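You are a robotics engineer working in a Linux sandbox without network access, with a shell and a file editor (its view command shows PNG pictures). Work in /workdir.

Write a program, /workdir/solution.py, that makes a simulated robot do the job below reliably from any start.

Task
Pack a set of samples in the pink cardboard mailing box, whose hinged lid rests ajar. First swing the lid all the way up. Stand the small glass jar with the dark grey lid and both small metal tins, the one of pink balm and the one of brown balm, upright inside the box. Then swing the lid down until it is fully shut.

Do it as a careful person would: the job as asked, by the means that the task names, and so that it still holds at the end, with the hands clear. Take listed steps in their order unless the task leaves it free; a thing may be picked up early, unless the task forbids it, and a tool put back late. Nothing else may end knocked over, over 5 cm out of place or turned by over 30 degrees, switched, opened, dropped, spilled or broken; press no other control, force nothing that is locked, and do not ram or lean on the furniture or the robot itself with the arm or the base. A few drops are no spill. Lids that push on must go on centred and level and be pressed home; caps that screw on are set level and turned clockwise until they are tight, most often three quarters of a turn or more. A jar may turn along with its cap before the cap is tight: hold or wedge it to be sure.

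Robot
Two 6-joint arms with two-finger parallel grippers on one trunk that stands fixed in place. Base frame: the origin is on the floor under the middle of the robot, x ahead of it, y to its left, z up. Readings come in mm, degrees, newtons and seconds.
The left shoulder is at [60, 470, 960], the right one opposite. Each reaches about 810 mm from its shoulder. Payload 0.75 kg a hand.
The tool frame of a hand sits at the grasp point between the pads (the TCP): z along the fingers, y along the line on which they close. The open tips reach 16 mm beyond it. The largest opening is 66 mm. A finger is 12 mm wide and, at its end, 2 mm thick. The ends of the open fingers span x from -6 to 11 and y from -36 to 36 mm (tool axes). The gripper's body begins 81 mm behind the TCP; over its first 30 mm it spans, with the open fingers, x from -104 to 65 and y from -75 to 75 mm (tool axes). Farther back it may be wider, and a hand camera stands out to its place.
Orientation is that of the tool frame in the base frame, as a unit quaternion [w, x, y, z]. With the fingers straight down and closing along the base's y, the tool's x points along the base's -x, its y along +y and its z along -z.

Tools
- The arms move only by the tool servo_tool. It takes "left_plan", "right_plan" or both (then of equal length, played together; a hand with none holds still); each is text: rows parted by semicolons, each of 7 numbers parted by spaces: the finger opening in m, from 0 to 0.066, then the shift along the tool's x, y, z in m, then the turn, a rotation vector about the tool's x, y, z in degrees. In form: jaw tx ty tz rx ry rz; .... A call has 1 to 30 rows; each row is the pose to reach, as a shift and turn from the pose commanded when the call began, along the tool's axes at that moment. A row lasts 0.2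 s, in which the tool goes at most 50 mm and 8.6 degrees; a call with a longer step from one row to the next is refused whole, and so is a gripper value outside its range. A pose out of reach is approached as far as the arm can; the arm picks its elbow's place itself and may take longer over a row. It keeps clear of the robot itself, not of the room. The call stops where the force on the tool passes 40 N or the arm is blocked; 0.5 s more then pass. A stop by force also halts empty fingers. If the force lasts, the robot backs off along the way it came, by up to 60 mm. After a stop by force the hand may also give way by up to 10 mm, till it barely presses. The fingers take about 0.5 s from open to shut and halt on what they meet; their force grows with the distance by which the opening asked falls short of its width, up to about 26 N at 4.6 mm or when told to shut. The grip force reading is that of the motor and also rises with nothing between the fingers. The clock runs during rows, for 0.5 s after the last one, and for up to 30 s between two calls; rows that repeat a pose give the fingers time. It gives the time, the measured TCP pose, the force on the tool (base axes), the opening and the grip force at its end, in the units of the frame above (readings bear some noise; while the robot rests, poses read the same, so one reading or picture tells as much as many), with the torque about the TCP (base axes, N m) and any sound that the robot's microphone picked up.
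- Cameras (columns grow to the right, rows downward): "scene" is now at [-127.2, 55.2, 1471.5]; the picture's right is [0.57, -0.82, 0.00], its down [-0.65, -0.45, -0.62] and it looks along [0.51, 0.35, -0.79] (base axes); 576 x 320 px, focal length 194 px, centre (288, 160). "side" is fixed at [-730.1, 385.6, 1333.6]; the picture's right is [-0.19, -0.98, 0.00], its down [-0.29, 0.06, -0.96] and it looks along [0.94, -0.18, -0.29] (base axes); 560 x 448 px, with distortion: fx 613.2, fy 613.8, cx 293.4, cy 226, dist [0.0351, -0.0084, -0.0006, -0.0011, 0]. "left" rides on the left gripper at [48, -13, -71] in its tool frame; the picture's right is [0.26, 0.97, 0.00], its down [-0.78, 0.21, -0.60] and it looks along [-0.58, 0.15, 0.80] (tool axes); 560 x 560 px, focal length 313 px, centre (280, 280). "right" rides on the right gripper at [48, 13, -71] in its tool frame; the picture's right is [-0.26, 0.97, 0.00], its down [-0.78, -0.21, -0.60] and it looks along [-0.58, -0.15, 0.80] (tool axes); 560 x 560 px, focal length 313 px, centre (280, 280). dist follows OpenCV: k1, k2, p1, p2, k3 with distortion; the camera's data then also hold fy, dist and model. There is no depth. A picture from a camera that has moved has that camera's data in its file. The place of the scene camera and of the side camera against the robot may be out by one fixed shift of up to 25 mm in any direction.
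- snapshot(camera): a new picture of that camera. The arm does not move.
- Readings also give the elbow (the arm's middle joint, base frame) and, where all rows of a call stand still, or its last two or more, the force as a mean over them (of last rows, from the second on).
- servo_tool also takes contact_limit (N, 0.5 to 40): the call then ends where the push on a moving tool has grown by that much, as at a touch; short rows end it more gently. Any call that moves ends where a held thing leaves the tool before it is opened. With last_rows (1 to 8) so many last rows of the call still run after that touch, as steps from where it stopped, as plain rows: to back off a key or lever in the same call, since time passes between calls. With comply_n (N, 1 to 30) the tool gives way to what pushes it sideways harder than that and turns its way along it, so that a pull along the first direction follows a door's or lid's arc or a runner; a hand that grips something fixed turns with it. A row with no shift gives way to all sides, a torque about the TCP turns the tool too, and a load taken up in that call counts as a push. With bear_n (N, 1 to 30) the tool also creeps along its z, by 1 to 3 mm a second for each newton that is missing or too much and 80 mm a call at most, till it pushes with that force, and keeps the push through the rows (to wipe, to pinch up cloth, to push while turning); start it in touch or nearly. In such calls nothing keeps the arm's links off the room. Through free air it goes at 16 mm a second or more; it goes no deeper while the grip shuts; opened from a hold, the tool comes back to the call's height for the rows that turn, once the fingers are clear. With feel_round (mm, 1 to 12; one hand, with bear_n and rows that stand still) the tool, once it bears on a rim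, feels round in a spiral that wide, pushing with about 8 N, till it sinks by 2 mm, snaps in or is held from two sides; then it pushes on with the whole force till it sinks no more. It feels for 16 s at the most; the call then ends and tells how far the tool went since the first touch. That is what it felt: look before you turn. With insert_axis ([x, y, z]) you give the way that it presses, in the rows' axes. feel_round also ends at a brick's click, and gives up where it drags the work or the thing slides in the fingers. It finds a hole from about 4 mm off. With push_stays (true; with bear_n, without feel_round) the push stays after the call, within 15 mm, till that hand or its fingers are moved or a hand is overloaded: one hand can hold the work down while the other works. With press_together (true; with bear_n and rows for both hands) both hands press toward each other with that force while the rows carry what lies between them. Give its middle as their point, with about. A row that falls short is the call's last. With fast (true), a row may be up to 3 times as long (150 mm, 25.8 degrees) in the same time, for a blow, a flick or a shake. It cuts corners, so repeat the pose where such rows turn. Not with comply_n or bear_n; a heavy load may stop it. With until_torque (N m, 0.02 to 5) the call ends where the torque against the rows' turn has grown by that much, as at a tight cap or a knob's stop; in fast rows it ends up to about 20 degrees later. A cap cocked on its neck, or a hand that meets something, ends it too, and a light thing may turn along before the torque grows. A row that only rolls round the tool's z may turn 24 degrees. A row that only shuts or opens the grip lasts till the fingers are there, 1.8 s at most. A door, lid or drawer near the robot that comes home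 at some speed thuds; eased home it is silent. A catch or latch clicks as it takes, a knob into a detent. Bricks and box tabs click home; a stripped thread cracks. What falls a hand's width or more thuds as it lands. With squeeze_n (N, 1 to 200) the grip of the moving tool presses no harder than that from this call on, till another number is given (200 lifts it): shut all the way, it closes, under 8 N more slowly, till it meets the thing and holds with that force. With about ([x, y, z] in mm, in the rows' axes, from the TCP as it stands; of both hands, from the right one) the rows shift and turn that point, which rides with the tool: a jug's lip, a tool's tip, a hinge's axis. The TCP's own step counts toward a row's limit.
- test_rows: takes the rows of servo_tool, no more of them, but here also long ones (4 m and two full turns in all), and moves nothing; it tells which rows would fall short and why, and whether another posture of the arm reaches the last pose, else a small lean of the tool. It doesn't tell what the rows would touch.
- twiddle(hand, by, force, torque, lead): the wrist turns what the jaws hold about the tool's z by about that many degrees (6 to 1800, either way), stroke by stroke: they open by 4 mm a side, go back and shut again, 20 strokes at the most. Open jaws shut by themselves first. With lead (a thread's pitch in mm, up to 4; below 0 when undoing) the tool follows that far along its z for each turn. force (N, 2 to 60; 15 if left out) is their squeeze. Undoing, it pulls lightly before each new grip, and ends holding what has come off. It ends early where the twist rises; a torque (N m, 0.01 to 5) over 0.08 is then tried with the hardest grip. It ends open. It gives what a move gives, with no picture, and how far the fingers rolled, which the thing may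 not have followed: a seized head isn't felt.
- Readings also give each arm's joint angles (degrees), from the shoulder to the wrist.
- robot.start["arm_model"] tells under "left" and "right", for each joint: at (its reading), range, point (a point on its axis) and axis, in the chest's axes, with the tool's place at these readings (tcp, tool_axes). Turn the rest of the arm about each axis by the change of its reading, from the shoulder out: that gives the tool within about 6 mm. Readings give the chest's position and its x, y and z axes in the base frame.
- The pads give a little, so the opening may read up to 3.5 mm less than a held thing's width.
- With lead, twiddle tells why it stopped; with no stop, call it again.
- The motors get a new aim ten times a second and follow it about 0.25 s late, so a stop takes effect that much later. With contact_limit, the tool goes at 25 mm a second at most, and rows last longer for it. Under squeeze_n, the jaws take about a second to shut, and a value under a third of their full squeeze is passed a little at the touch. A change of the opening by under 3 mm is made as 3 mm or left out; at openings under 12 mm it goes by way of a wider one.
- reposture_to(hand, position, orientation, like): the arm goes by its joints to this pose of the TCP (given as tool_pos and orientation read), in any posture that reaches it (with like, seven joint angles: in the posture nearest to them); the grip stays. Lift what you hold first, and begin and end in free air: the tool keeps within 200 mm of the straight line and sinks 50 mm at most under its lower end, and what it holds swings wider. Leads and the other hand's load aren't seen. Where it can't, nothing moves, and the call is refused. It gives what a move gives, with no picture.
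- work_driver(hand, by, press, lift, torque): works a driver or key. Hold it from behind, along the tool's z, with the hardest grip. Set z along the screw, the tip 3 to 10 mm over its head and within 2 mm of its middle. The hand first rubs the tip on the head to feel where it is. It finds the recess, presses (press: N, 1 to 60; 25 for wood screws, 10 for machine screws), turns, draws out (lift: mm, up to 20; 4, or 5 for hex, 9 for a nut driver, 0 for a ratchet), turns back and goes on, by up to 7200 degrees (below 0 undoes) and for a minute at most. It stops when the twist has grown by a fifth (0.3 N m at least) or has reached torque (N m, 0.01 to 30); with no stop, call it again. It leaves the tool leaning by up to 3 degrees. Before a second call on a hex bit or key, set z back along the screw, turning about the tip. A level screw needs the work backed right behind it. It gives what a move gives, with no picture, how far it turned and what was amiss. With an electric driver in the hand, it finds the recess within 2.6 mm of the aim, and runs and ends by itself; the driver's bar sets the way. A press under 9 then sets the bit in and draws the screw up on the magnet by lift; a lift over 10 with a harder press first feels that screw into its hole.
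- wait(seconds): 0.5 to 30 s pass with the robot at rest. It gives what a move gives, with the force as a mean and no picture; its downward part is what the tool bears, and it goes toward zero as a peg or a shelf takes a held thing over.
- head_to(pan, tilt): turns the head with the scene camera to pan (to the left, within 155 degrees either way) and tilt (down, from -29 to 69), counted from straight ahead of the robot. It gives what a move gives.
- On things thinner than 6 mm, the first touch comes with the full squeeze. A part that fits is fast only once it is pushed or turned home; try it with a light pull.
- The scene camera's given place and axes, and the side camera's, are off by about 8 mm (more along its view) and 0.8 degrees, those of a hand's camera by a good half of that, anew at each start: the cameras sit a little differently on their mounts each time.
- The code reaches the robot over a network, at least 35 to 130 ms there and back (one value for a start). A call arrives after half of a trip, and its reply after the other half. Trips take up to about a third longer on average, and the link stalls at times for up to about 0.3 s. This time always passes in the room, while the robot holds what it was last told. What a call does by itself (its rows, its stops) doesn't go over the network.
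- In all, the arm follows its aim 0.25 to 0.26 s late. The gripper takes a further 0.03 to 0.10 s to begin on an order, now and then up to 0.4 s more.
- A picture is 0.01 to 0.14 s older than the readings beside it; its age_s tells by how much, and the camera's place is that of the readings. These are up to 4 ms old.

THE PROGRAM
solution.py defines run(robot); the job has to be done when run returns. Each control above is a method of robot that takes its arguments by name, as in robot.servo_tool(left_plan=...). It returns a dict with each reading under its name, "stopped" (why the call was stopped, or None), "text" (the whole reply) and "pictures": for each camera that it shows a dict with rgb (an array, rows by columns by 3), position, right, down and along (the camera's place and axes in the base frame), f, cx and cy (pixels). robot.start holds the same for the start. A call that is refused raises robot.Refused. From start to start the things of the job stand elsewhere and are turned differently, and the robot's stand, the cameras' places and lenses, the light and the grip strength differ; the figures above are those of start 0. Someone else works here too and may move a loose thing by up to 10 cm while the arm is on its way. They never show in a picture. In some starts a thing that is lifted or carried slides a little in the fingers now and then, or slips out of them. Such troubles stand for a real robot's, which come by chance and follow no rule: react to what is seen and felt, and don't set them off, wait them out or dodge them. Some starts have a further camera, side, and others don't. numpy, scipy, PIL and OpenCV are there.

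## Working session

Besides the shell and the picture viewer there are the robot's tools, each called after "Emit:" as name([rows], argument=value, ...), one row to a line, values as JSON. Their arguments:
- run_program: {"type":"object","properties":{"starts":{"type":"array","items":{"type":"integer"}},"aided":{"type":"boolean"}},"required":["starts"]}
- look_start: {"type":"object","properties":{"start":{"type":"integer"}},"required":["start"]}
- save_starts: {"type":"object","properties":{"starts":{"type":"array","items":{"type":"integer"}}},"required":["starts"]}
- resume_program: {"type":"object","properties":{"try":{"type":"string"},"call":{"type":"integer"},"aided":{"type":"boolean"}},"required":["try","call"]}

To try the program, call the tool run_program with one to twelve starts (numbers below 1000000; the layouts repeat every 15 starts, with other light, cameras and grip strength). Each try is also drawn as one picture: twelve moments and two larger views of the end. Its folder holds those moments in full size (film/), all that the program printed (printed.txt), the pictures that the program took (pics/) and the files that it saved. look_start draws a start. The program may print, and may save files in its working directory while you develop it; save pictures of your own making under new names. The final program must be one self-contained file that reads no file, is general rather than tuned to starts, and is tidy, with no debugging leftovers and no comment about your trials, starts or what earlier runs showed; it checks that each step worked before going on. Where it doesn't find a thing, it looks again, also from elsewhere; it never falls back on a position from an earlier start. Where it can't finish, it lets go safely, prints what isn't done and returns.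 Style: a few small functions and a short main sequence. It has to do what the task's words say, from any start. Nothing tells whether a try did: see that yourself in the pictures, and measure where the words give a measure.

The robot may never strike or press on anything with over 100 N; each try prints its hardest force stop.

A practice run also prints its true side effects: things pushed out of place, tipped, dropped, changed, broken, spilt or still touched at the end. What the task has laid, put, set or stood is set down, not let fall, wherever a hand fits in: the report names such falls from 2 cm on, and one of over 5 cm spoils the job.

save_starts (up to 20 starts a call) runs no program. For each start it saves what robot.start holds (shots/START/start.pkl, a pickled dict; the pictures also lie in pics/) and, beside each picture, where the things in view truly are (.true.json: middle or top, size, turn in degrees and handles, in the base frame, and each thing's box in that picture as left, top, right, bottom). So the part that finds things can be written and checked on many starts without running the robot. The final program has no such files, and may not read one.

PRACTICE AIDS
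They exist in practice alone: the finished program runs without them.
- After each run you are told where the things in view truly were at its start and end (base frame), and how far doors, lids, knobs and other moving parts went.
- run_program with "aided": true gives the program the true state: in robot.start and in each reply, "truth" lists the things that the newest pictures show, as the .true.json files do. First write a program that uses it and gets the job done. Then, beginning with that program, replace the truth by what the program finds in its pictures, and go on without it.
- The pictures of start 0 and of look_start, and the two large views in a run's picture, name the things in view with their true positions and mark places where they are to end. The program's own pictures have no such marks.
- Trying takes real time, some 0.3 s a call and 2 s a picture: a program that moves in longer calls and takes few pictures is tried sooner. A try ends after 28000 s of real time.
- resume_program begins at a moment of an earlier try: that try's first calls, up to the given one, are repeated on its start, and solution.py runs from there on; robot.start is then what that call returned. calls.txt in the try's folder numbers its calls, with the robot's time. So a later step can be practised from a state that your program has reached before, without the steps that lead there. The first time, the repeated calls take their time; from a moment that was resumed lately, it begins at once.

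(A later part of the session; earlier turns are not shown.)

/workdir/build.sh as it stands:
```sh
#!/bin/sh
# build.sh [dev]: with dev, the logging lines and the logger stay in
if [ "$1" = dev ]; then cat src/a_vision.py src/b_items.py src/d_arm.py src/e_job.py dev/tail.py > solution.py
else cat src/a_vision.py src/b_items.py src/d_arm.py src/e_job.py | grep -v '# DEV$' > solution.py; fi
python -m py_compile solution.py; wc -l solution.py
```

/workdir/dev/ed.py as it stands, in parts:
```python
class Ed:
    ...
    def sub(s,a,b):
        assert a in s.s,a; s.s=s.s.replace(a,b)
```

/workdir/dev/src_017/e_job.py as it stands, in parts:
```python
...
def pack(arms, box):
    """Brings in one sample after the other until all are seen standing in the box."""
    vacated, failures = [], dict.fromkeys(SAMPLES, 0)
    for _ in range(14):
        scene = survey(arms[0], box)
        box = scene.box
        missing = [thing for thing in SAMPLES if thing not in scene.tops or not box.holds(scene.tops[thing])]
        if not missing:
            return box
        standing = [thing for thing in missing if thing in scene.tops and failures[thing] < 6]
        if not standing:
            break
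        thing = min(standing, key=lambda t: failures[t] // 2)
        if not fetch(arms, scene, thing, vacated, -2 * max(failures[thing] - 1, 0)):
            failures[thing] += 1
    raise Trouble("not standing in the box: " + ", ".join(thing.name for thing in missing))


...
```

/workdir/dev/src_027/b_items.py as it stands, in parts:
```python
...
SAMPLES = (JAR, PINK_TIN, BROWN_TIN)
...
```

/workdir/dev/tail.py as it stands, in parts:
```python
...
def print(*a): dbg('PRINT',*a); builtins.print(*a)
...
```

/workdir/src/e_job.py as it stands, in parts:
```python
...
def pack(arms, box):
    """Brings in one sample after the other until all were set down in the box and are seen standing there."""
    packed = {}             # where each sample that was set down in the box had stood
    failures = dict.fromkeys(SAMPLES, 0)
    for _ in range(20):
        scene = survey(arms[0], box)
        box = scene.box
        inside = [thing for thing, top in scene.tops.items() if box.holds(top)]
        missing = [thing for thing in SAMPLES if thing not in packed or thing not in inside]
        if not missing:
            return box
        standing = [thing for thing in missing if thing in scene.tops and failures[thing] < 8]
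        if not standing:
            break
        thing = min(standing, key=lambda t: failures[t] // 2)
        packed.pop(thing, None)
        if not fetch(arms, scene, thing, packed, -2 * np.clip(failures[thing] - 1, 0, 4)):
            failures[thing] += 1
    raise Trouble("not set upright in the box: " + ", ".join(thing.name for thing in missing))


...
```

```bash
cd /workdir && cat src/a_vision.py
```

```text
"""Packs a glass jar and two balm tins into a mailing box and shuts its lid.

The left arm does the job by its hand camera; the right arm only hands over what stands beyond its reach.
"""
import copy
import math
from contextlib import suppress
from dataclasses import dataclass, replace

import cv2
import numpy as np
from scipy.optimize import least_squares
from scipy.spatial import cKDTree
from scipy.spatial.transform import Rotation, Slerp

# Lengths are in mm and angles in degrees, in the base frame unless said otherwise.
UP = np.array([0.0, 0.0, 1.0])
TABLE_Z = 750.0
BOX_SIZE = np.array([130.0, 190.0, 60.0])       # front to hinge, along the hinge, height
LID_SIZE = np.array([142.0, 190.0, 3.0])
HINGE = np.array([65.0, 0.0, 62.0])             # from the middle of the box's underside
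WALL = 3.0
LID_OPEN = 130.0
LID_ANGLES = (0.0, 30.0, 65.0, 100.0, LID_OPEN)
OPEN = 66.0


def turn(*vector):
    """Rotation matrix of a rotation vector."""
    return Rotation.from_rotvec(vector, degrees=True).as_matrix()


def unit(v):
    return v / (np.linalg.norm(v, axis=-1, keepdims=True) + 1e-9)


def circle(radius, count):
    a = np.arange(count) * 2 * np.pi / count
    return radius * np.stack([np.cos(a), np.sin(a), 0 * a], 1)


def along(a, b, count):
    """Points spread between a and b, and the direction of the line at each."""
    share = (np.arange(count)[:, None] + 0.5) / count
    return a + share * (b - a), np.tile(unit(b - a), (count, 1))


# ---------------------------------------------------------------- pictures

def sample(image, uv, outside=0.0):
    flat = uv.reshape(-1, uv.shape[-2], 2).astype(np.float32)
    values = cv2.remap(image, flat[..., 0], flat[..., 1], cv2.INTER_LINEAR,
                       borderMode=cv2.BORDER_CONSTANT, borderValue=(outside,) * 3)
    return values.reshape(uv.shape[:-1] + image.shape[2:])


class View:
    """A hand picture, with the camera's place and maps of what the picture shows."""

    def __init__(self, picture, tcp, axes, mount, opening):
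        self.f, self.centre = picture["f"], np.array([picture["cx"], picture["cy"]]) - 0.5
        self.tcp, self.axes, self.mount, self.opening = tcp, axes, mount, opening
        log = np.log(cv2.GaussianBlur(picture["rgb"].astype(np.float32), (0, 0), 0.8) + 12)
        self.light = log[..., 1].copy()
        red, yellow = log[..., 0] - log[..., 1], log[..., 1] - log[..., 2]
        pale = (self.light > np.median(self.light)) & (np.abs(red) < 0.13)
        self.red = red - (np.median(red[pale]) if pale.mean() > 0.05 else 0.03)
        self.yellow = yellow - (np.median(yellow[pale]) if pale.mean() > 0.05 else 0.08)
        self.pink = np.clip(self.red - 0.5 * np.maximum(self.yellow, 0), -0.03, 0.3)
        self.clear = np.ones_like(self.light)
        self.clear[:3], self.clear[-3:], self.clear[:, :3], self.clear[:, -3:] = 0, 0, 0, 0

    @property
    def eye(self):
        return self.tcp + self.axes @ self.mount[0]

    def project(self, points):
        q = (points - self.eye) @ (self.axes @ self.mount[1])
        return np.clip(self.centre + self.f * q[..., :2] / np.maximum(q[..., 2:], 1e-3), -3e4, 3e4)

    def rays(self, uv):
        return np.insert((uv - self.centre) / self.f, 2, 1, axis=-1) @ (self.axes @ self.mount[1]).T

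    def on_plane(self, uv, height):
        """The points at this height that the pixels show."""
        rays = self.rays(uv)
        return self.eye + rays * (height - self.eye[2]) / np.minimum(rays[..., 2:], -0.01)

    def outline(self, points, tangents):
        """Pixels of points on a curve, and the curve's normals there."""
        uv = self.project(points)
        t = unit(self.project(points + 0.1 * tangents) - uv)
        return uv, np.stack([t[:, 1], -t[:, 0]], 1)

    def changed(self, **parts):
        other = copy.copy(self)
        vars(other).update(parts)
        return other

    def hide(self, points):
        """Leaves out the part of the picture that a convex body covers."""
        hull = cv2.convexHull(np.round(self.project(points)).astype(np.int32))
        cv2.fillConvexPoly(self.clear, hull, 0)
        cv2.polylines(self.clear, [hull], True, 0, 11)


def edge_offsets(view, image, uv, normals, reach, least):
    """How far along each normal the image rises most steeply, and whether it does so at all."""
    steps = np.arange(-reach - 1.5, reach + 2, 0.5)
    line = uv[:, None] + steps[:, None] * normals[:, None]
    aside = normals[:, None, ::-1] * [1.2, -1.2]
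    profile = sum(sample(image, line + k * aside) for k in (-1, 0, 1)) / 3
    rise = (profile[:, 4:] - profile[:, :-4]) * (sample(view.clear, line)[:, 2:-2] > 0.99)
    steps, rows = steps[2:-2], np.arange(len(uv))
    best = (rise * (1 - 0.5 * (steps / reach) ** 2))[:, 1:-1].argmax(1) + 1
    before, peak, after = rise[rows, best - 1], rise[rows, best], rise[rows, best + 1]
    shift = np.clip((before - after) / np.minimum(before - 2 * peak + after, -1e-6), -2, 2) / 4
    return steps[best] + shift, peak > least


def fit_edges(view, image, model, guess, spread, reaches, least):
    """Bends model(x) -> (pixels, normals, shown) onto the image's edges, x staying near guess.

    Returns x, the share of the shown points that lie on an edge, and how many are shown."""
    guess, stiffness = np.array(guess, float), np.array(spread, float) ** -2
    x = guess.copy()
    for reach in reaches:
        uv, normals, shown = model(x)
        shown = shown & (sample(view.clear, uv) > 0.99)
        offset, found = edge_offsets(view, image, uv, normals, reach, least)
        slope = np.stack([((model(x + d)[0] - uv) * normals).sum(1) / 0.02
                          for d in 0.02 * np.eye(len(x))], 1)
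        step = np.zeros(len(x))
        for scale in (reach, reach / 2, reach / 3, reach / 3):
            weight = 0.4 * (shown & found) / (1 + ((offset - slope @ step) / scale) ** 2) ** 2
            step = np.linalg.solve((slope.T * weight) @ slope + np.diag(stiffness),
                                   slope.T @ (weight * offset) + stiffness * (guess - x))
        x += step
    on_edge = shown & found & (np.abs(offset - slope @ step) < reach / 2)
    return x, on_edge.sum() / max(shown.sum(), 1), int(shown.sum())


# ---------------------------------------------------------------- the fingers in the picture

def finger_corners(side, opening):
    """The finger's outline as its camera sees it, from root to tip to root (tool frame)."""
    corners = np.array([[18.2, 19.5, -25.6], [10.1, 2.2, 14.4], [10.1, -0.05, 14.4],
                        [0.5, -0.15, 14.2], [-23.3, 6.5, -50.8]])
    return (corners + [0, opening / 2, 0]) * [1, side, 1]


def hide_fingers(view):
    for side in (-1, 1):
        corners = finger_corners(side, view.opening)
        roots = corners[[1, 3]] + 1.6 * (corners[[0, 4]] - corners[[1, 3]])
        view.hide(np.vstack([corners, roots]) @ view.axes.T + view.tcp)


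def fit_mount(view):
    """Where the camera truly sits on the hand, from the outline of the open fingers."""
    lines = []
    for side in (-1, 1):
        c = finger_corners(side, view.opening)
        lines += [along(*c[[i, i + 1][::-side]], n) for i, n in ((0, 24), (2, 8), (3, 24))]
    points, tangents = (np.vstack(part) for part in zip(*lines))
    on_hand = view.changed(tcp=np.zeros(3), axes=np.eye(3))

    def mount(x):
        return view.mount[0] + x[:3], view.mount[1] @ turn(*x[3:])

    def model(x):
        return *on_hand.changed(mount=mount(x)).outline(points, tangents), True

    def contrast(shift):
        uv, normals, _ = model(np.r_[shift, 0, 0, 0])
        inner, outer = sample(view.light, np.stack([uv - 4 * normals, uv + 4 * normals]), 4.0)
        return np.clip(outer - inner, 0, 0.6).mean()

    shifts = np.mgrid[-12:13:2, -12:13:2, -15:16:3].reshape(3, -1).T
    guess = np.r_[max(shifts, key=contrast), 0, 0, 0]
    x, quality, _ = fit_edges(view, view.light, model, guess, [4, 4, 4, 0.3, 0.3, 0.3],
                              (10, 6, 4, 3), 0.1)
    return mount(x), quality


# ---------------------------------------------------------------- the box

@dataclass
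class Box:
    foot: np.ndarray        # middle of the underside
    yaw: float              # direction from the front wall to the hinge
    lid: float              # 0 is shut

    def point(self, local):
        return self.foot + np.asarray(local) @ turn(0, 0, self.yaw).T

    def local(self, point):
        return (point - self.foot) @ turn(0, 0, self.yaw)

    def on_arc(self, angle, radius, sideways=0.0):
        return self.point(HINGE + turn(0, angle, 0) @ [-radius, sideways, 0])

    def blocks(self):
        """The body and the lid, each as middle, axes and half size."""
        axes = turn(0, 0, self.yaw)
        return [(self.foot + UP * BOX_SIZE[2] / 2, axes, BOX_SIZE / 2),
                (self.on_arc(self.lid, LID_SIZE[0] / 2), axes @ turn(0, self.lid, 0), LID_SIZE / 2)]

    def edges(self):
        """Points along all edges of body and lid, and the edges' directions."""
        parts = [(middle + (BLOCK_EDGES[0] * half) @ axes.T, BLOCK_EDGES[1] @ axes.T)
                 for middle, axes, half in self.blocks()]
        keep = np.r_[BLOCK_EDGES[1][:, 2] >= 0, BLOCK_EDGES[1][:, 2] == 0]
        return [np.vstack(part)[keep] for part in zip(*parts)]

    def surface(self):
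        """Points on the inner rim and on the lid."""
        grid = np.mgrid[-1:1:23j, -1:1:33j, 1:2].reshape(3, -1).T
        (body, body_axes, body_half), (lid, lid_axes, lid_half) = self.blocks()
        rim = grid[np.abs(grid[:, :2]).max(1) > 0.999] * (body_half - [WALL, WALL, 0])
        return np.vstack([body + rim @ body_axes.T, lid + (grid[::2] * lid_half) @ lid_axes.T])

    def holds(self, point):
        return bool((np.abs(self.local(point)[:2]) < BOX_SIZE[:2] / 2 - 12).all())

    def hit_by(self, eye, rays):
        hit = False
        for middle, axes, half in self.blocks():
            start, way = (eye - middle) @ axes, rays @ axes + 1e-9
            a, b = (-half - start) / way, (half - start) / way
            hit = hit | (np.maximum(np.minimum(a, b).max(-1), 0) < np.maximum(a, b).min(-1))
        return hit

    def outline(self, view):
        """Pixels of the edges, normals into the box, and which of them are on its silhouette."""
        uv, normals = view.outline(*self.edges())
        hits = self.hit_by(view.eye, view.rays(uv + np.reshape([0.5, 5, -0.5, -5], (4, 1, 1)) * normals))
        ahead, behind = hits[0] | hits[1], hits[2] | hits[3]
        return uv, normals * np.where(ahead, 1, -1)[:, None], ahead != behind


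BLOCK_EDGES = [np.vstack(part) for part in zip(*(
    along(np.roll([-1.0, a, b], axis), np.roll([1.0, a, b], axis), (20, 28, 8)[axis])
    for axis in range(3) for a in (-1, 1) for b in (-1, 1)))]


def search_box(view, guess, span, yaws, lids):
    """The place near guess where the box's silhouette has most pink inside and least outside."""
    pink = cv2.GaussianBlur(np.clip(view.pink / 0.08 - 0.4, 0, 1), (0, 0), 2)
    step = max(span / 12, 4)
    ticks = np.arange(-span, span + 1, step)
    shifts = np.stack(np.meshgrid(ticks, ticks, [0]), -1).reshape(-1, 1, 3)
    best, best_score = guess, -1
    for box in (replace(guess, yaw=yaw, lid=lid) for yaw in yaws for lid in lids):
        _, normals, shown = box.outline(view)
        uv = view.project(box.edges()[0][shown][::2] + shifts)
        across = normals[shown][::2] * 0.9 * step * view.f / np.linalg.norm(view.eye - box.foot)
        seen = sample(view.clear, uv + across) * sample(view.clear, uv - across)
        score = (seen * (sample(pink, uv + across) - sample(pink, uv - across))).mean(1)
        if score.max() > best_score:
            best, best_score = replace(box, foot=box.foot + shifts[score.argmax(), 0]), score.max()
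    return best


def fit_box(view, guess, lid_spread=10.0, tilt_spread=2.5):
    """The box and the hand's true tilt that fit the picture, how well, and on how many points."""
    def unpack(x):
        return Box(x[:3], x[3], x[4]), turn(x[5], x[6], 0)

    def model(x):
        box, tilt = unpack(x)
        return box.outline(view.changed(axes=tilt @ view.axes))

    x, quality, count = fit_edges(view, view.pink, model, [*guess.foot, guess.yaw, guess.lid, 0, 0],
                                  [30, 30, 10, 8, lid_spread, tilt_spread, tilt_spread],
                                  (20, 14, 10, 7, 5, 4, 3), 0.025)
    return *unpack(x), quality, count


def pink_cover(view, box, tilt):
    """How many more pink pixels than others the box would cover."""
    uv = np.dstack(np.meshgrid(*(np.arange(0, size, 4) for size in view.pink.shape[::-1])))
    covered = box.hit_by(view.eye, view.rays(uv) @ tilt.T) * view.clear[::4, ::4]
    return (covered * np.clip(view.pink[::4, ::4] / 0.04 - 1, -1, 1)).sum()


def rough_box(view, guess):
    return search_box(view, guess, 240, range(-30, 31, 10), LID_ANGLES)


def locate_box(view, guess):
    """The box in the view, near guess or further off, and the hand's tilt; None if it isn't there."""
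    fits = [fit_box(view, search_box(view, start, 28, start.yaw + np.arange(-6, 7, 3), [lid]))
            for start in (guess, rough_box(view, guess)) for lid in LID_ANGLES]
    box, tilt, quality, count = max(fits, key=lambda fit: fit[2] * pink_cover(view, *fit[:2]))
    dbg('box', box.foot, '%.1f %.1f q%.2f n%d' % (box.yaw, box.lid, quality, count), Rotation.from_matrix(tilt).as_rotvec(degrees=True), ['%.0f:%.2f:%d' % (f[0].lid, f[2], pink_cover(view, *f[:2])) for f in fits[:len(LID_ANGLES)]])  # DEV
    return (box, tilt) if quality > 0.7 and count > 40 else None
```

```bash
cd /workdir && cat src/b_items.py
```

```text
# ---------------------------------------------------------------- the samples

@dataclass(frozen=True)
class Sample:
    name: str
    radius: float
    height: float
    face: float             # radius of the dark circle on top: the lid, or the tin's mouth
    red: tuple              # ranges of that circle's colour
    yellow: tuple
    looks: tuple            # how it stands out: weights of light and red, and how far it runs down the side

    def has_colour(self, view, points):
        red, yellow = (np.median(sample(hue, view.project(points + DISC * self.face)), -1)
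                       for hue in (view.red, view.yellow))
        return (self.red[0] < red) & (red < self.red[1]) & (self.yellow[0] < yellow) & (yellow < self.yellow[1])

    def rim(self, top):
        return top + RING[::2] * self.radius


JAR = Sample("glass jar", 26.0, 51.0, 22.0, (-0.15, 0.13), (-0.3, 0.2), ((1, 1.5, 12), (0, 2, 0)))
PINK_TIN = Sample("tin of pink balm", 21.0, 42.0, 19.0, (0.2, 1.0), (-0.5, -0.04), ((1, -1.5, 0),))
BROWN_TIN = Sample("tin of brown balm", 21.0, 42.0, 19.0, (0.2, 1.0), (-0.04, 0.5), ((1, -1.5, 0),))
SAMPLES = (JAR, PINK_TIN, BROWN_TIN)
RING = circle(1.0, 48)
DISC = np.vstack([circle(0.3, 4), circle(0.6, 7)])


def fit_face(view, image, thing, skirt, guess):
    """The middle of a standing sample's top near guess, how well it fits, and on how many points."""
    def model(x):
        tilted = view.changed(axes=turn(x[3], x[4], 0) @ view.axes)
        near_side = RING @ (tilted.eye - x[:3]) > thing.face
        points = x[:3] + thing.face * RING - skirt * near_side[:, None] * UP
        uv, normals = tilted.outline(points, np.cross(UP, RING))
        return uv, -normals, True

    size = thing.face * view.f / np.linalg.norm(view.eye - guess)
    reaches = np.maximum(np.round(size * np.array([0.3, 0.2, 0.12, 0.09])), 3)
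    x, quality, count = fit_edges(view, image, model, [*guess, 0, 0], [20, 20, 12, 1, 1], reaches, 0.08)
    return x[:3], quality, count


def find_sample(view, thing, near, span, least=0.8):
    """The middle of a standing sample's top within span of near; None if the view shows none."""
    ticks = np.arange(-span, span + 1, max(span / 70, 2))
    tops = near + np.stack(np.meshgrid(ticks, ticks, [0]), -1).reshape(-1, 1, 3)
    tops = tops[thing.has_colour(view, tops)]
    if not len(tops):
        return None
    inner, outer = (view.project(tops + RING[::2] * (thing.face + d)) for d in (-4, 2))
    for light, red, skirt in thing.looks:
        image = light * view.light + red * view.red
        contrast = np.clip(sample(image, outer) - sample(image, inner), -0.1, 0.4)
        score = (contrast * sample(view.clear, inner) * sample(view.clear, outer)).mean(1)
        for _ in range(3):
            guess = tops[score.argmax(), 0]
            top, quality, count = fit_face(view, image, thing, skirt, guess)
            SEEN.append((top, quality, count, score.max(), thing.has_colour(view, top)))  # DEV
            if quality > least and count > 28 and abs(top[2] - near[2]) < 22 and thing.has_colour(view, top):
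                return top
            score[np.linalg.norm(tops[:, 0] - guess, axis=1) < thing.face] = -1
    return None
SEEN = []  # DEV


# ---------------------------------------------------------------- what else stands on the table

def match_corners(a, b):
    """For each corner that both views show: the two eyes and the two rays to it."""
    square = np.float32([[200, 60], [360, 60], [360, 220], [200, 220]])
    warp = cv2.getPerspectiveTransform(square, np.float32(b.project(a.on_plane(square, TABLE_Z + 60))))
    first, second = (np.uint8(np.clip(128 + 150 * (v.light - cv2.GaussianBlur(v.light, (0, 0), 12)), 0, 255))
                     for v in (a, b))
    second = cv2.warpPerspective(second, warp, first.shape[::-1], flags=cv2.INTER_LINEAR | cv2.WARP_INVERSE_MAP)
    here = cv2.goodFeaturesToTrack(first, 600, 0.01, 4, mask=cv2.erode(np.uint8(a.clear), np.ones((9, 9))))
    there = cv2.calcOpticalFlowPyrLK(first, second, here, None, winSize=(13, 13), maxLevel=2)[0]
    back, _, error = cv2.calcOpticalFlowPyrLK(second, first, there, None, winSize=(13, 13), maxLevel=2)
    here, there = here[:, 0], cv2.perspectiveTransform(there, warp)[:, 0]
    good = (np.linalg.norm(back[:, 0] - here, axis=1) < 0.7) & (sample(b.clear, there) > 0.99) & (error[:, 0] < 20)
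    return np.stack(np.broadcast_arrays(a.eye, b.eye, unit(a.rays(here)), unit(b.rays(there))), 1)[good]


def cross_rays(matches, tilt):
    """Where each pair of rays meets, by how much they miss, and whether they meet nearby."""
    eye, base = matches[:, 0], matches[:, 1] - matches[:, 0]
    first, second = matches[:, 2] @ tilt.T, matches[:, 3] @ tilt.T
    normal = np.cross(first, second)
    sine = np.linalg.norm(normal, axis=1) + 1e-9
    depth = (np.cross(base, second) * normal).sum(1) / sine ** 2
    return eye + first * depth[:, None], (normal * base).sum(1) / sine, (100 < depth) & (depth < 400) & (sine > 0.08)


def find_clutter(views):
    """Points on the things that a row of views shows, and the hand's true tilt in that row."""
    matches = np.vstack([match_corners(*pair[::way]) for pair in zip(views, views[1:]) for way in (1, -1)])
    _, miss, nearby = cross_rays(matches, np.eye(3))
    matches = matches[nearby & (np.abs(miss) < 8)]
    pitch, yaw = least_squares(lambda x: np.r_[cross_rays(matches, turn(x[0], 0, x[1]))[1], x / 3], np.zeros(2),
                               loss="cauchy", f_scale=0.7).x
    tilt = turn(pitch, 0, yaw)
    points, miss, _ = cross_rays(matches, tilt)
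    points = points[np.abs(miss) < 2]
    return points[cKDTree(points).query(points, 4)[0][:, -1] < 9], tilt
```

```bash
cd /workdir && python - <<'EOF'
import sys; sys.path.insert(0,'dev')
from ed import Ed
with Ed('src/e_job.py') as e:
    e.sub('''    """Brings in one sample after the other until all were set down in the box and are seen standing there."""''',
          '''    """Brings in one sample after the other until all are seen standing in the box."""''')
    e.sub('''        missing = [thing for thing in SAMPLES if thing not in packed or thing not in inside]
        if not missing:
            return box
''','''        missing = [thing for thing in SAMPLES if thing not in inside]
        if not missing:
            for thing in set(inside) - set(packed):
                print(f"The {thing.name} stands in the box, but may have fallen in.")
            return box
''')
    e.sub('''        packed.pop(thing, None)
''','')
EOF
sed -n '/^def pack/,/^# ---/p' src/e_job.py; ./build.sh dev && timeout 550 python dev/t_smoke.py 2>&1 | tail -8
```

```text
def pack(arms, box):
    """Brings in one sample after the other until all are seen standing in the box."""
    packed = {}             # where each sample that was set down in the box had stood
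    failures = dict.fromkeys(SAMPLES, 0)
    for _ in range(20):
        scene = survey(arms[0], box)
        box = scene.box
        inside = [thing for thing, top in scene.tops.items() if box.holds(top)]
        missing = [thing for thing in SAMPLES if thing not in inside]
        if not missing:
            for thing in set(inside) - set(packed):
                print(f"The {thing.name} stands in the box, but may have fallen in.")
            return box
        standing = [thing for thing in missing if thing in scene.tops and failures[thing] < 8]
        if not standing:
            break
        thing = min(standing, key=lambda t: failures[t] // 2)
        if not fetch(arms, scene, thing, packed, -2 * np.clip(failures[thing] - 1, 0, 4)):
            failures[thing] += 1
    raise Trouble("not set upright in the box: " + ", ".join(thing.name for thing in missing))


# ---------------------------------------------------------------- the lid
1070 solution.py
34 ['      TRUE tin1 [400. 264. 774.] 54.0 0', '      TRUE sample jar [400. 380. 777.] -75.0 0', '      TRUE pink mailer [402. 329. 780.] -90.0 0']
```

```bash
cd /workdir && ./build.sh && grep -n "dbg\|DEV\|SEEN\|open(\|truth" solution.py; cp solution.py dev/sol_030.py; rm -rf dev/src_030; cp -r src dev/src_030; md5sum solution.py
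```

```text
1016 solution.py
d2bf3dcccf3cae8e8f5d745fb2fb8ce0  solution.py
```

Emit:
run_program(starts=[315,316])

```text
start 315: the program ran to its end; ended at 325 s after 224 calls; force stops 0; side effects: none; picture: runs/030_start315/film.png
truly, at the start (base frame, mm): pink mailer lid middle [403.0, 330.0, 847.0], turned to 29.3 degrees (shut 0.0, open 130.0); sample jar middle [360.0, 110.0, 774.0], turned -90.0 degrees; pink mailer inside top [400.0, 330.0, 753.0], turned -90.0 degrees; balm tin middle [368.0, -82.0, 771.0], turned 149.0 degrees; balm tin middle [365.0, 191.0, 771.0], turned -1.0 degrees; airbrush air slider middle [504.0, 17.0, 864.0], slid to 0.0 (shut 0.0, open 18.0); lid middle [360.0, 110.0, 795.0], turned -90.0 degrees; airbrush middle [471.0, 25.0, 814.0], turned -120.0 degrees; glass cleaner spray trigger middle [430.0, -253.0, 975.0], turned to -0.0 degrees (shut 0.0, open 20.0); pink mailer middle [400.0, 330.0, 780.0], turned -90.0 degrees; airbrush holder middle [480.0, 20.0, 767.0], turned -120.0 degrees; air hose middle [471.0, -89.0, 763.0]; airbrush compressor power switch middle [596.0, -111.0, 898.0], slid to 0.0 (shut 0.0, open 18.0); glass cleaner spray middle [430.0, -290.0, 885.0], turned -90.0 degrees; airbrush compressor vent valve middle [643.0, -150.0, 939.0], turned to 0.0 degrees (shut 0.0, open 90.0); eye shadow palette lid middle [556.0, 546.0, 805.0], turned to 105.0 degrees (shut 0.0, open 125.0)
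truly, at the end (base frame, mm): pink mailer lid middle [399.0, 326.0, 812.0], turned to -0.0 degrees (shut 0.0, open 130.0); sample jar middle [403.0, 379.0, 777.0], turned -108.0 degrees; balm tin middle [400.0, 319.0, 774.0], turned 98.0 degrees; balm tin middle [399.0, 262.0, 774.0], turned 5.0 degrees; lid middle [403.0, 379.0, 798.0], turned -108.0 degrees; pink mailer middle [405.0, 326.0, 780.0], turned -91.0 degrees; eye shadow palette lid middle [556.0, 546.0, 805.0], turned to 105.0 degrees (shut 0.0, open 125.0); eye shadow palette middle [500.0, 540.0, 756.0], turned -84.0 degrees; glass cleaner spray trigger middle [430.0, -253.0, 975.0], turned to -0.0 degrees (shut 0.0, open 20.0); lip gloss middle [480.0, 690.0, 802.0], turned -90.0 degrees; lip gloss middle [450.0, 730.0, 802.0], turned -90.0 degrees; glass cleaner spray middle [430.0, -290.0, 885.0], turned -90.0 degrees; bulb mirror middle [740.0, 470.0, 985.0], turned -90.0 degrees; bulb mirror power switch middle [666.0, 619.0, 800.0], slid to 0.0 (shut 0.0, open 18.0); lip gloss middle [480.0, 770.0, 802.0], turned -90.0 degrees; card reader middle [480.0, -460.0, 761.0], turned -78.0 degrees
truly, parts that move: pink mailer lid turns from 0 (shut) to 130 (open) degrees: 29.3 at the start, -0 to 130 on the way, -0 at the end; airbrush air slider slides from 0 (shut) to 18 (open) mm: 0 at the start, 0 to 0 on the way, 0 at the end; glass cleaner spray trigger turns from 0 (shut) to 20 (open) degrees: -0 at the start, -0 to -0 on the way, -0 at the end; airbrush compressor power switch slides from 0 (shut) to 18 (open) mm: 0 at the start, 0 to 0 on the way, 0 at the end; airbrush compressor vent valve turns from 0 (shut) to 90 (open) degrees: 0 at the start, 0 to 0 on the way, 0 at the end; eye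 shadow palette lid turns from 0 (shut) to 125 (open) degrees: 105 at the start, 105 to 105 on the way, 105 at the end; bulb mirror power switch slides from 0 (shut) to 18 (open) mm: 0 at the start, 0 to 0 on the way, 0 at the end; mirror table blushers drawer slides from 0 (shut) to 330 (open) mm: 0 at the start, 0 to 0 on the way, 0 at the end
Done: the samples stand in the box and its lid is shut.

start 316: the program ran to its end; ended at 329 s after 237 calls; force stops 0; side effects: none; picture: runs/030_start316/film.png
truly, at the start (base frame, mm): pink mailer lid middle [453.0, 330.0, 847.0], turned to 29.3 degrees (shut 0.0, open 130.0); sample jar middle [410.0, 110.0, 774.0], turned -90.0 degrees; pink mailer inside top [450.0, 330.0, 753.0], turned -90.0 degrees; balm tin middle [411.0, 35.0, 771.0], turned 174.0 degrees; balm tin middle [489.0, 123.0, 771.0], turned -85.0 degrees; glass cleaner spray trigger middle [480.0, -253.0, 975.0], turned to -0.0 degrees (shut 0.0, open 20.0); glass cleaner spray middle [480.0, -290.0, 885.0], turned -90.0 degrees; card reader middle [530.0, -460.0, 761.0], turned -78.0 degrees; pink mailer middle [450.0, 330.0, 780.0], turned -90.0 degrees; lid middle [410.0, 110.0, 795.0], turned -90.0 degrees; airbrush compressor vent valve middle [693.0, -150.0, 939.0], turned to 0.0 degrees (shut 0.0, open 90.0)
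truly, at the end (base frame, mm): pink mailer lid middle [435.0, 329.0, 812.0], turned to -0.0 degrees (shut 0.0, open 130.0); sample jar middle [444.0, 384.0, 777.0], turned -44.0 degrees; balm tin middle [445.0, 326.0, 774.0], turned 135.0 degrees; balm tin middle [447.0, 264.0, 774.0], turned -70.0 degrees; lid middle [444.0, 384.0, 798.0], turned -44.0 degrees; pink mailer middle [441.0, 329.0, 780.0], turned -91.0 degrees; eye shadow palette lid middle [606.0, 546.0, 805.0], turned to 105.0 degrees (shut 0.0, open 125.0); eye shadow palette middle [550.0, 540.0, 756.0], turned -84.0 degrees; glass cleaner spray trigger middle [480.0, -253.0, 975.0], turned to -0.0 degrees (shut 0.0, open 20.0); lip gloss middle [530.0, 690.0, 802.0], turned -90.0 degrees; lip gloss middle [500.0, 730.0, 802.0], turned -90.0 degrees; glass cleaner spray middle [480.0, -290.0, 885.0], turned -90.0 degrees; bulb mirror middle [790.0, 470.0, 985.0], turned -90.0 degrees; lip gloss middle [530.0, 770.0, 802.0], turned -90.0 degrees; bulb mirror power switch middle [716.0, 619.0, 800.0], slid to 0.0 (shut 0.0, open 18.0); card reader middle [530.0, -460.0, 761.0], turned -78.0 degrees
truly, parts that move: pink mailer lid turns from 0 (shut) to 130 (open) degrees: 29.3 at the start, -0 to 130 on the way, -0 at the end; glass cleaner spray trigger turns from 0 (shut) to 20 (open) degrees: -0 at the start, -0 to -0 on the way, -0 at the end; airbrush compressor vent valve turns from 0 (shut) to 90 (open) degrees: 0 at the start, 0 to 0 on the way, 0 at the end; eye shadow palette lid turns from 0 (shut) to 125 (open) degrees: 105 at the start, 105 to 105 on the way, 105 at the end; bulb mirror power switch slides from 0 (shut) to 18 (open) mm: 0 at the start, 0 to 0 on the way, 0 at the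 end; airbrush air slider slides from 0 (shut) to 18 (open) mm: 0 at the start, 0 to 0 on the way, 0 at the end; airbrush compressor power switch slides from 0 (shut) to 18 (open) mm: 0 at the start, 0 to 0 on the way, 0 at the end
Trying again: the left arm was stopped: stopped in row 10 (left hand): the held thing left the tool; the commanded pose is now the measured one
Trying again: the tin of brown balm is not where it was
Done: the samples stand in the box and its lid is shut.
```

View /workdir/runs/030_start316/film.png

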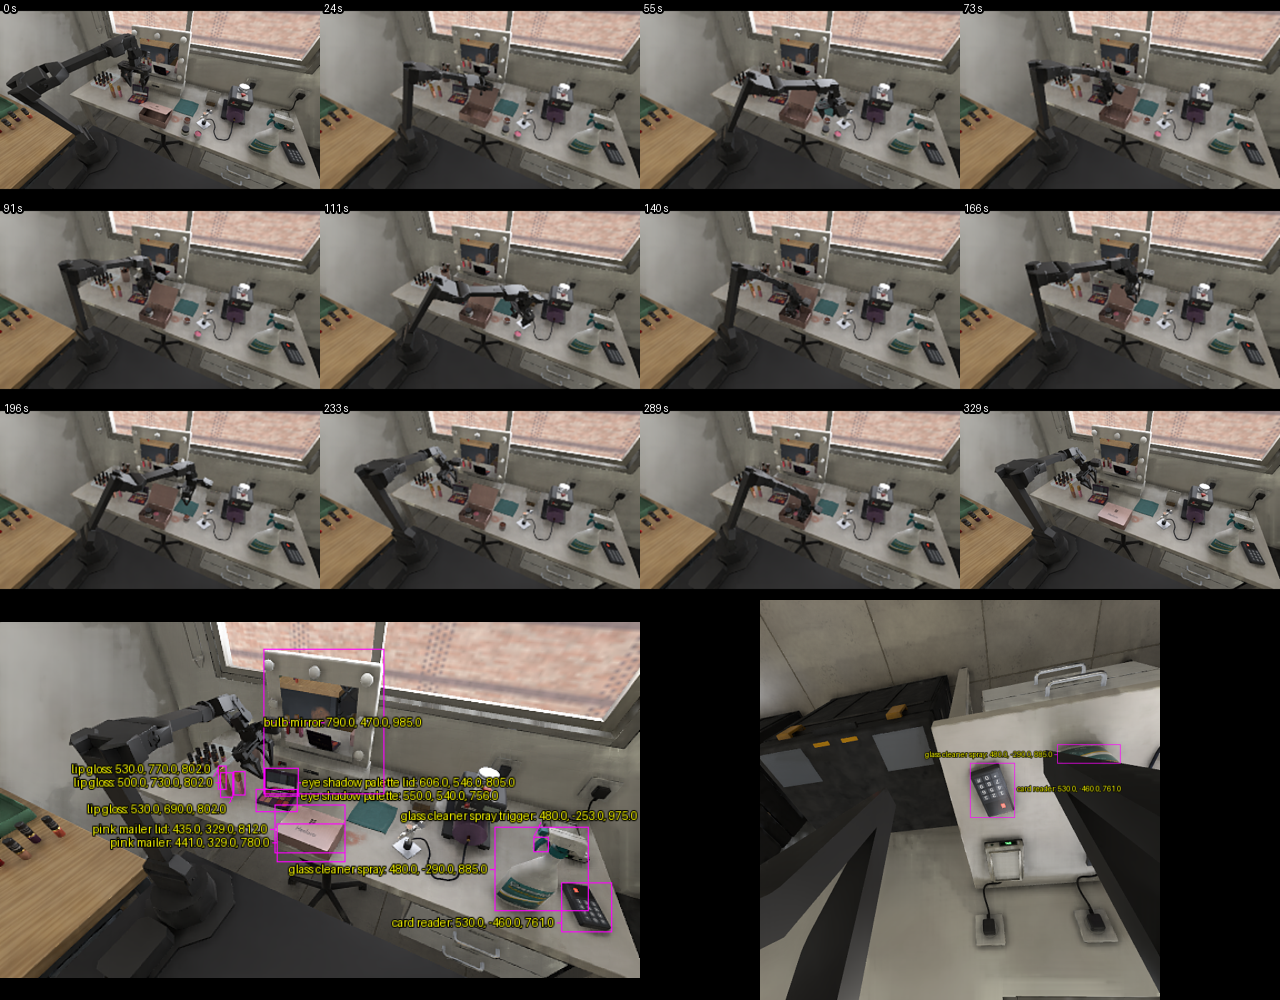

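Emit:
run_program(starts=[317,318,319,320,321,322,323,324,326,327,328,329])

```text
start 317: the program ran to its end; ended at 243 s after 172 calls; force stops 0; side effects: none; picture: runs/031_start317/film.png
truly, at the start (base frame, mm): pink mailer lid middle [453.0, 330.0, 847.0], turned to 29.3 degrees (shut 0.0, open 130.0); sample jar middle [410.0, 110.0, 774.0], turned -90.0 degrees; pink mailer inside top [450.0, 330.0, 753.0], turned -90.0 degrees; balm tin middle [392.0, -5.0, 771.0], turned 64.0 degrees; balm tin middle [427.0, 170.0, 771.0], turned 92.0 degrees; glass cleaner spray trigger middle [480.0, -253.0, 975.0], turned to -0.0 degrees (shut 0.0, open 20.0); glass cleaner spray middle [480.0, -290.0, 885.0], turned -90.0 degrees; card reader middle [530.0, -460.0, 761.0], turned -78.0 degrees; pink mailer middle [450.0, 330.0, 780.0], turned -90.0 degrees; eye shadow palette lid middle [606.0, 546.0, 805.0], turned to 105.0 degrees (shut 0.0, open 125.0); eye shadow palette middle [550.0, 540.0, 756.0], turned -84.0 degrees; lid middle [410.0, 110.0, 795.0], turned -90.0 degrees; lip gloss middle [530.0, 690.0, 802.0], turned -90.0 degrees; airbrush compressor vent valve middle [693.0, -150.0, 939.0], turned to 0.0 degrees (shut 0.0, open 90.0)
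truly, at the end (base frame, mm): pink mailer lid middle [432.0, 327.0, 812.0], turned to -0.0 degrees (shut 0.0, open 130.0); sample jar middle [439.0, 386.0, 777.0], turned -72.0 degrees; balm tin middle [447.0, 323.0, 774.0], turned 64.0 degrees; balm tin middle [439.0, 264.0, 774.0], turned 90.0 degrees; lid middle [439.0, 386.0, 798.0], turned -72.0 degrees; pink mailer middle [438.0, 327.0, 780.0], turned -90.0 degrees; eye shadow palette lid middle [606.0, 546.0, 805.0], turned to 105.0 degrees (shut 0.0, open 125.0); eye shadow palette middle [550.0, 540.0, 756.0], turned -84.0 degrees; glass cleaner spray trigger middle [480.0, -253.0, 975.0], turned to -0.0 degrees (shut 0.0, open 20.0); lip gloss middle [530.0, 690.0, 802.0], turned -90.0 degrees; lip gloss middle [500.0, 730.0, 802.0], turned -90.0 degrees; glass cleaner spray middle [480.0, -290.0, 885.0], turned -90.0 degrees; lip gloss middle [530.0, 770.0, 802.0], turned -90.0 degrees; bulb mirror middle [790.0, 470.0, 985.0], turned -90.0 degrees; card reader middle [530.0, -460.0, 761.0], turned -78.0 degrees; microfibre cloth middle [635.0, 167.0, 753.0], its own corners [[562.0, 246.0, 754.0], [558.0, 99.0, 753.0], [705.0, 91.0, 755.0], [709.0, 238.0, 754.0]], 100% lying open
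truly, parts that move: pink mailer lid turns from 0 (shut) to 130 (open) degrees: 29.3 at the start, -0 to 130 on the way, -0 at the end; glass cleaner spray trigger turns from 0 (shut) to 20 (open) degrees: -0 at the start, -0 to -0 on the way, -0 at the end; eye shadow palette lid turns from 0 (shut) to 125 (open) degrees: 105 at the start, 105 to 105 on the way, 105 at the end; airbrush compressor vent valve turns from 0 (shut) to 90 (open) degrees: 0 at the start, 0 to 0 on the way, 0 at the end; bulb mirror power switch slides from 0 (shut) to 18 (open) mm: 0 at the start, 0 to 0 on the way, 0 at the end; airbrush air slider slides from 0 (shut) to 18 (open) mm: 0 at the start, 0 to 0 on the way, 0 at the end; airbrush compressor power switch slides from 0 (shut) to 18 (open) mm: 0 at the start, 0 to 0 on the way, 0 at the end; mirror table blushers drawer slides from 0 (shut) to 330 (open) mm: 0 at the start, 0 to 0 on the way, 0 at the end
Done: the samples stand in the box and its lid is shut.

start 318: the program ran to its end; ended at 309 s after 227 calls; force stops 0; side effects: none; picture: runs/031_start318/film.png
truly, at the start (base frame, mm): pink mailer lid middle [353.0, 330.0, 847.0], turned to 29.3 degrees (shut 0.0, open 130.0); sample jar middle [310.0, 110.0, 774.0], turned -90.0 degrees; pink mailer inside top [350.0, 330.0, 753.0], turned -90.0 degrees; balm tin middle [303.0, -160.0, 771.0], turned -17.0 degrees; balm tin middle [310.0, 182.0, 771.0], turned 83.0 degrees; glass cleaner spray trigger middle [380.0, -253.0, 975.0], turned to -0.0 degrees (shut 0.0, open 20.0); glass cleaner spray middle [380.0, -290.0, 885.0], turned -90.0 degrees; card reader middle [430.0, -460.0, 761.0], turned -78.0 degrees; airbrush compressor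 vent valve middle [593.0, -150.0, 939.0], turned to 0.0 degrees (shut 0.0, open 90.0); card reader charger middle [680.0, -450.0, 768.0], turned -90.0 degrees; airbrush compressor power switch middle [546.0, -111.0, 898.0], slid to 0.0 (shut 0.0, open 18.0); pink mailer middle [350.0, 330.0, 780.0], turned -90.0 degrees; airbrush compressor middle [620.0, -150.0, 840.0], turned -90.0 degrees
truly, at the end (base frame, mm): pink mailer lid middle [339.0, 324.0, 812.0], turned to -0.0 degrees (shut 0.0, open 130.0); sample jar middle [349.0, 383.0, 777.0], turned -90.0 degrees; balm tin middle [351.0, 321.0, 774.0], turned 60.0 degrees; balm tin middle [354.0, 264.0, 774.0], turned 82.0 degrees; lid middle [349.0, 383.0, 798.0], turned -90.0 degrees; glass cleaner spray trigger middle [380.0, -253.0, 975.0], turned to -0.0 degrees (shut 0.0, open 20.0); pink mailer middle [345.0, 324.0, 780.0], turned -89.0 degrees; eye shadow palette lid middle [506.0, 546.0, 805.0], turned to 105.0 degrees (shut 0.0, open 125.0); eye shadow palette middle [450.0, 540.0, 756.0], turned -84.0 degrees; glass cleaner spray middle [380.0, -290.0, 885.0], turned -90.0 degrees; lip gloss middle [430.0, 690.0, 802.0], turned -90.0 degrees; lip gloss middle [400.0, 730.0, 802.0], turned -90.0 degrees; card reader middle [430.0, -460.0, 761.0], turned -78.0 degrees; bulb mirror middle [690.0, 470.0, 985.0], turned -90.0 degrees; lip gloss middle [430.0, 770.0, 802.0], turned -90.0 degrees; microfibre cloth middle [535.0, 167.0, 753.0], its own corners [[462.0, 246.0, 754.0], [458.0, 99.0, 753.0], [605.0, 91.0, 755.0], [609.0, 238.0, 754.0]], 100% lying open
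truly, parts that move: pink mailer lid turns from 0 (shut) to 130 (open) degrees: 29.3 at the start, -0 to 130 on the way, -0 at the end; glass cleaner spray trigger turns from 0 (shut) to 20 (open) degrees: -0 at the start, -0 to -0 on the way, -0 at the end; airbrush compressor vent valve turns from 0 (shut) to 90 (open) degrees: 0 at the start, 0 to 0 on the way, 0 at the end; airbrush compressor power switch slides from 0 (shut) to 18 (open) mm: 0 at the start, 0 to 0 on the way, 0 at the end; eye shadow palette lid turns from 0 (shut) to 125 (open) degrees: 105 at the start, 105 to 105 on the way, 105 at the end; bulb mirror power switch slides from 0 (shut) to 18 (open) mm: 0 at the start, 0 to 0 on the way, 0 at the end; airbrush air slider slides from 0 (shut) to 18 (open) mm: 0 at the start, 0 to 0 on the way, 0 at the end; mirror table blushers drawer slides from 0 (shut) to 330 (open) mm: 0 at the start, 0 to 0 on the way, 0 at the end
Done: the samples stand in the box and its lid is shut.

start 319: the program ran to its end; ended at 258 s after 187 calls; force stops 0; side effects: none; picture: runs/031_start319/film.png
truly, at the start (base frame, mm): pink mailer lid middle [353.0, 380.0, 847.0], turned to 29.3 degrees (shut 0.0, open 130.0); sample jar middle [310.0, 160.0, 774.0], turned -90.0 degrees; pink mailer inside top [350.0, 380.0, 753.0], turned -90.0 degrees; balm tin middle [310.0, 20.0, 771.0], turned -90.0 degrees; balm tin middle [292.0, 231.0, 771.0], turned 128.0 degrees; glass cleaner spray trigger middle [380.0, -203.0, 975.0], turned to -0.0 degrees (shut 0.0, open 20.0); airbrush air slider middle [454.0, 67.0, 864.0], slid to 0.0 (shut 0.0, open 18.0); airbrush middle [421.0, 75.0, 814.0], turned -120.0 degrees; lid middle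 [310.0, 160.0, 795.0], turned -90.0 degrees; airbrush compressor power switch middle [546.0, -61.0, 898.0], slid to 0.0 (shut 0.0, open 18.0); air hose middle [421.0, -39.0, 763.0]; airbrush holder middle [430.0, 70.0, 767.0], turned -120.0 degrees; glass cleaner spray middle [380.0, -240.0, 885.0], turned -90.0 degrees; airbrush compressor vent valve middle [593.0, -100.0, 939.0], turned to 0.0 degrees (shut 0.0, open 90.0); pink mailer middle [350.0, 380.0, 780.0], turned -90.0 degrees; airbrush compressor middle [620.0, -100.0, 840.0], turned -90.0 degrees
truly, at the end (base frame, mm): pink mailer lid middle [330.0, 378.0, 812.0], turned to -0.0 degrees (shut 0.0, open 130.0); sample jar middle [339.0, 433.0, 777.0], turned -91.0 degrees; pink mailer inside top [336.0, 378.0, 753.0], turned -90.0 degrees; balm tin middle [337.0, 372.0, 774.0], turned -92.0 degrees; balm tin middle [339.0, 316.0, 774.0], turned 129.0 degrees; lid middle [339.0, 433.0, 798.0], turned -91.0 degrees; pink mailer middle [336.0, 378.0, 780.0], turned -90.0 degrees; eye shadow palette lid middle [506.0, 596.0, 805.0], turned to 105.0 degrees (shut 0.0, open 125.0); eye shadow palette middle [450.0, 590.0, 756.0], turned -84.0 degrees; glass cleaner spray trigger middle [380.0, -203.0, 975.0], turned to -0.0 degrees (shut 0.0, open 20.0); lip gloss middle [430.0, 740.0, 802.0], turned -90.0 degrees; lip gloss middle [400.0, 780.0, 802.0], turned -90.0 degrees; glass cleaner spray middle [380.0, -240.0, 885.0], turned -90.0 degrees; card reader middle [430.0, -410.0, 761.0], turned -78.0 degrees; lip gloss middle [430.0, 820.0, 802.0], turned -90.0 degrees; bulb mirror middle [690.0, 520.0, 985.0], turned -90.0 degrees
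truly, parts that move: pink mailer lid turns from 0 (shut) to 130 (open) degrees: 29.3 at the start, -0 to 130 on the way, -0 at the end; glass cleaner spray trigger turns from 0 (shut) to 20 (open) degrees: -0 at the start, -0 to -0 on the way, -0 at the end; airbrush air slider slides from 0 (shut) to 18 (open) mm: 0 at the start, 0 to 0 on the way, 0 at the end; airbrush compressor power switch slides from 0 (shut) to 18 (open) mm: 0 at the start, 0 to 0 on the way, 0 at the end; airbrush compressor vent valve turns from 0 (shut) to 90 (open) degrees: 0 at the start, 0 to 0 on the way, 0 at the end; eye shadow palette lid turns from 0 (shut) to 125 (open) degrees: 105 at the start, 105 to 105 on the way, 105 at the end; bulb mirror power switch slides from 0 (shut) to 18 (open) mm: 0 at the start, 0 to 0 on the way, 0 at the end; mirror table blushers drawer slides from 0 (shut) to 330 (open) mm: 0 at the start, 0 to 0 on the way, 0 at the end
Done: the samples stand in the box and its lid is shut.

start 320: the program ran to its end; ended at 298 s after 212 calls; force stops 0; side effects: none; picture: runs/031_start320/film.png
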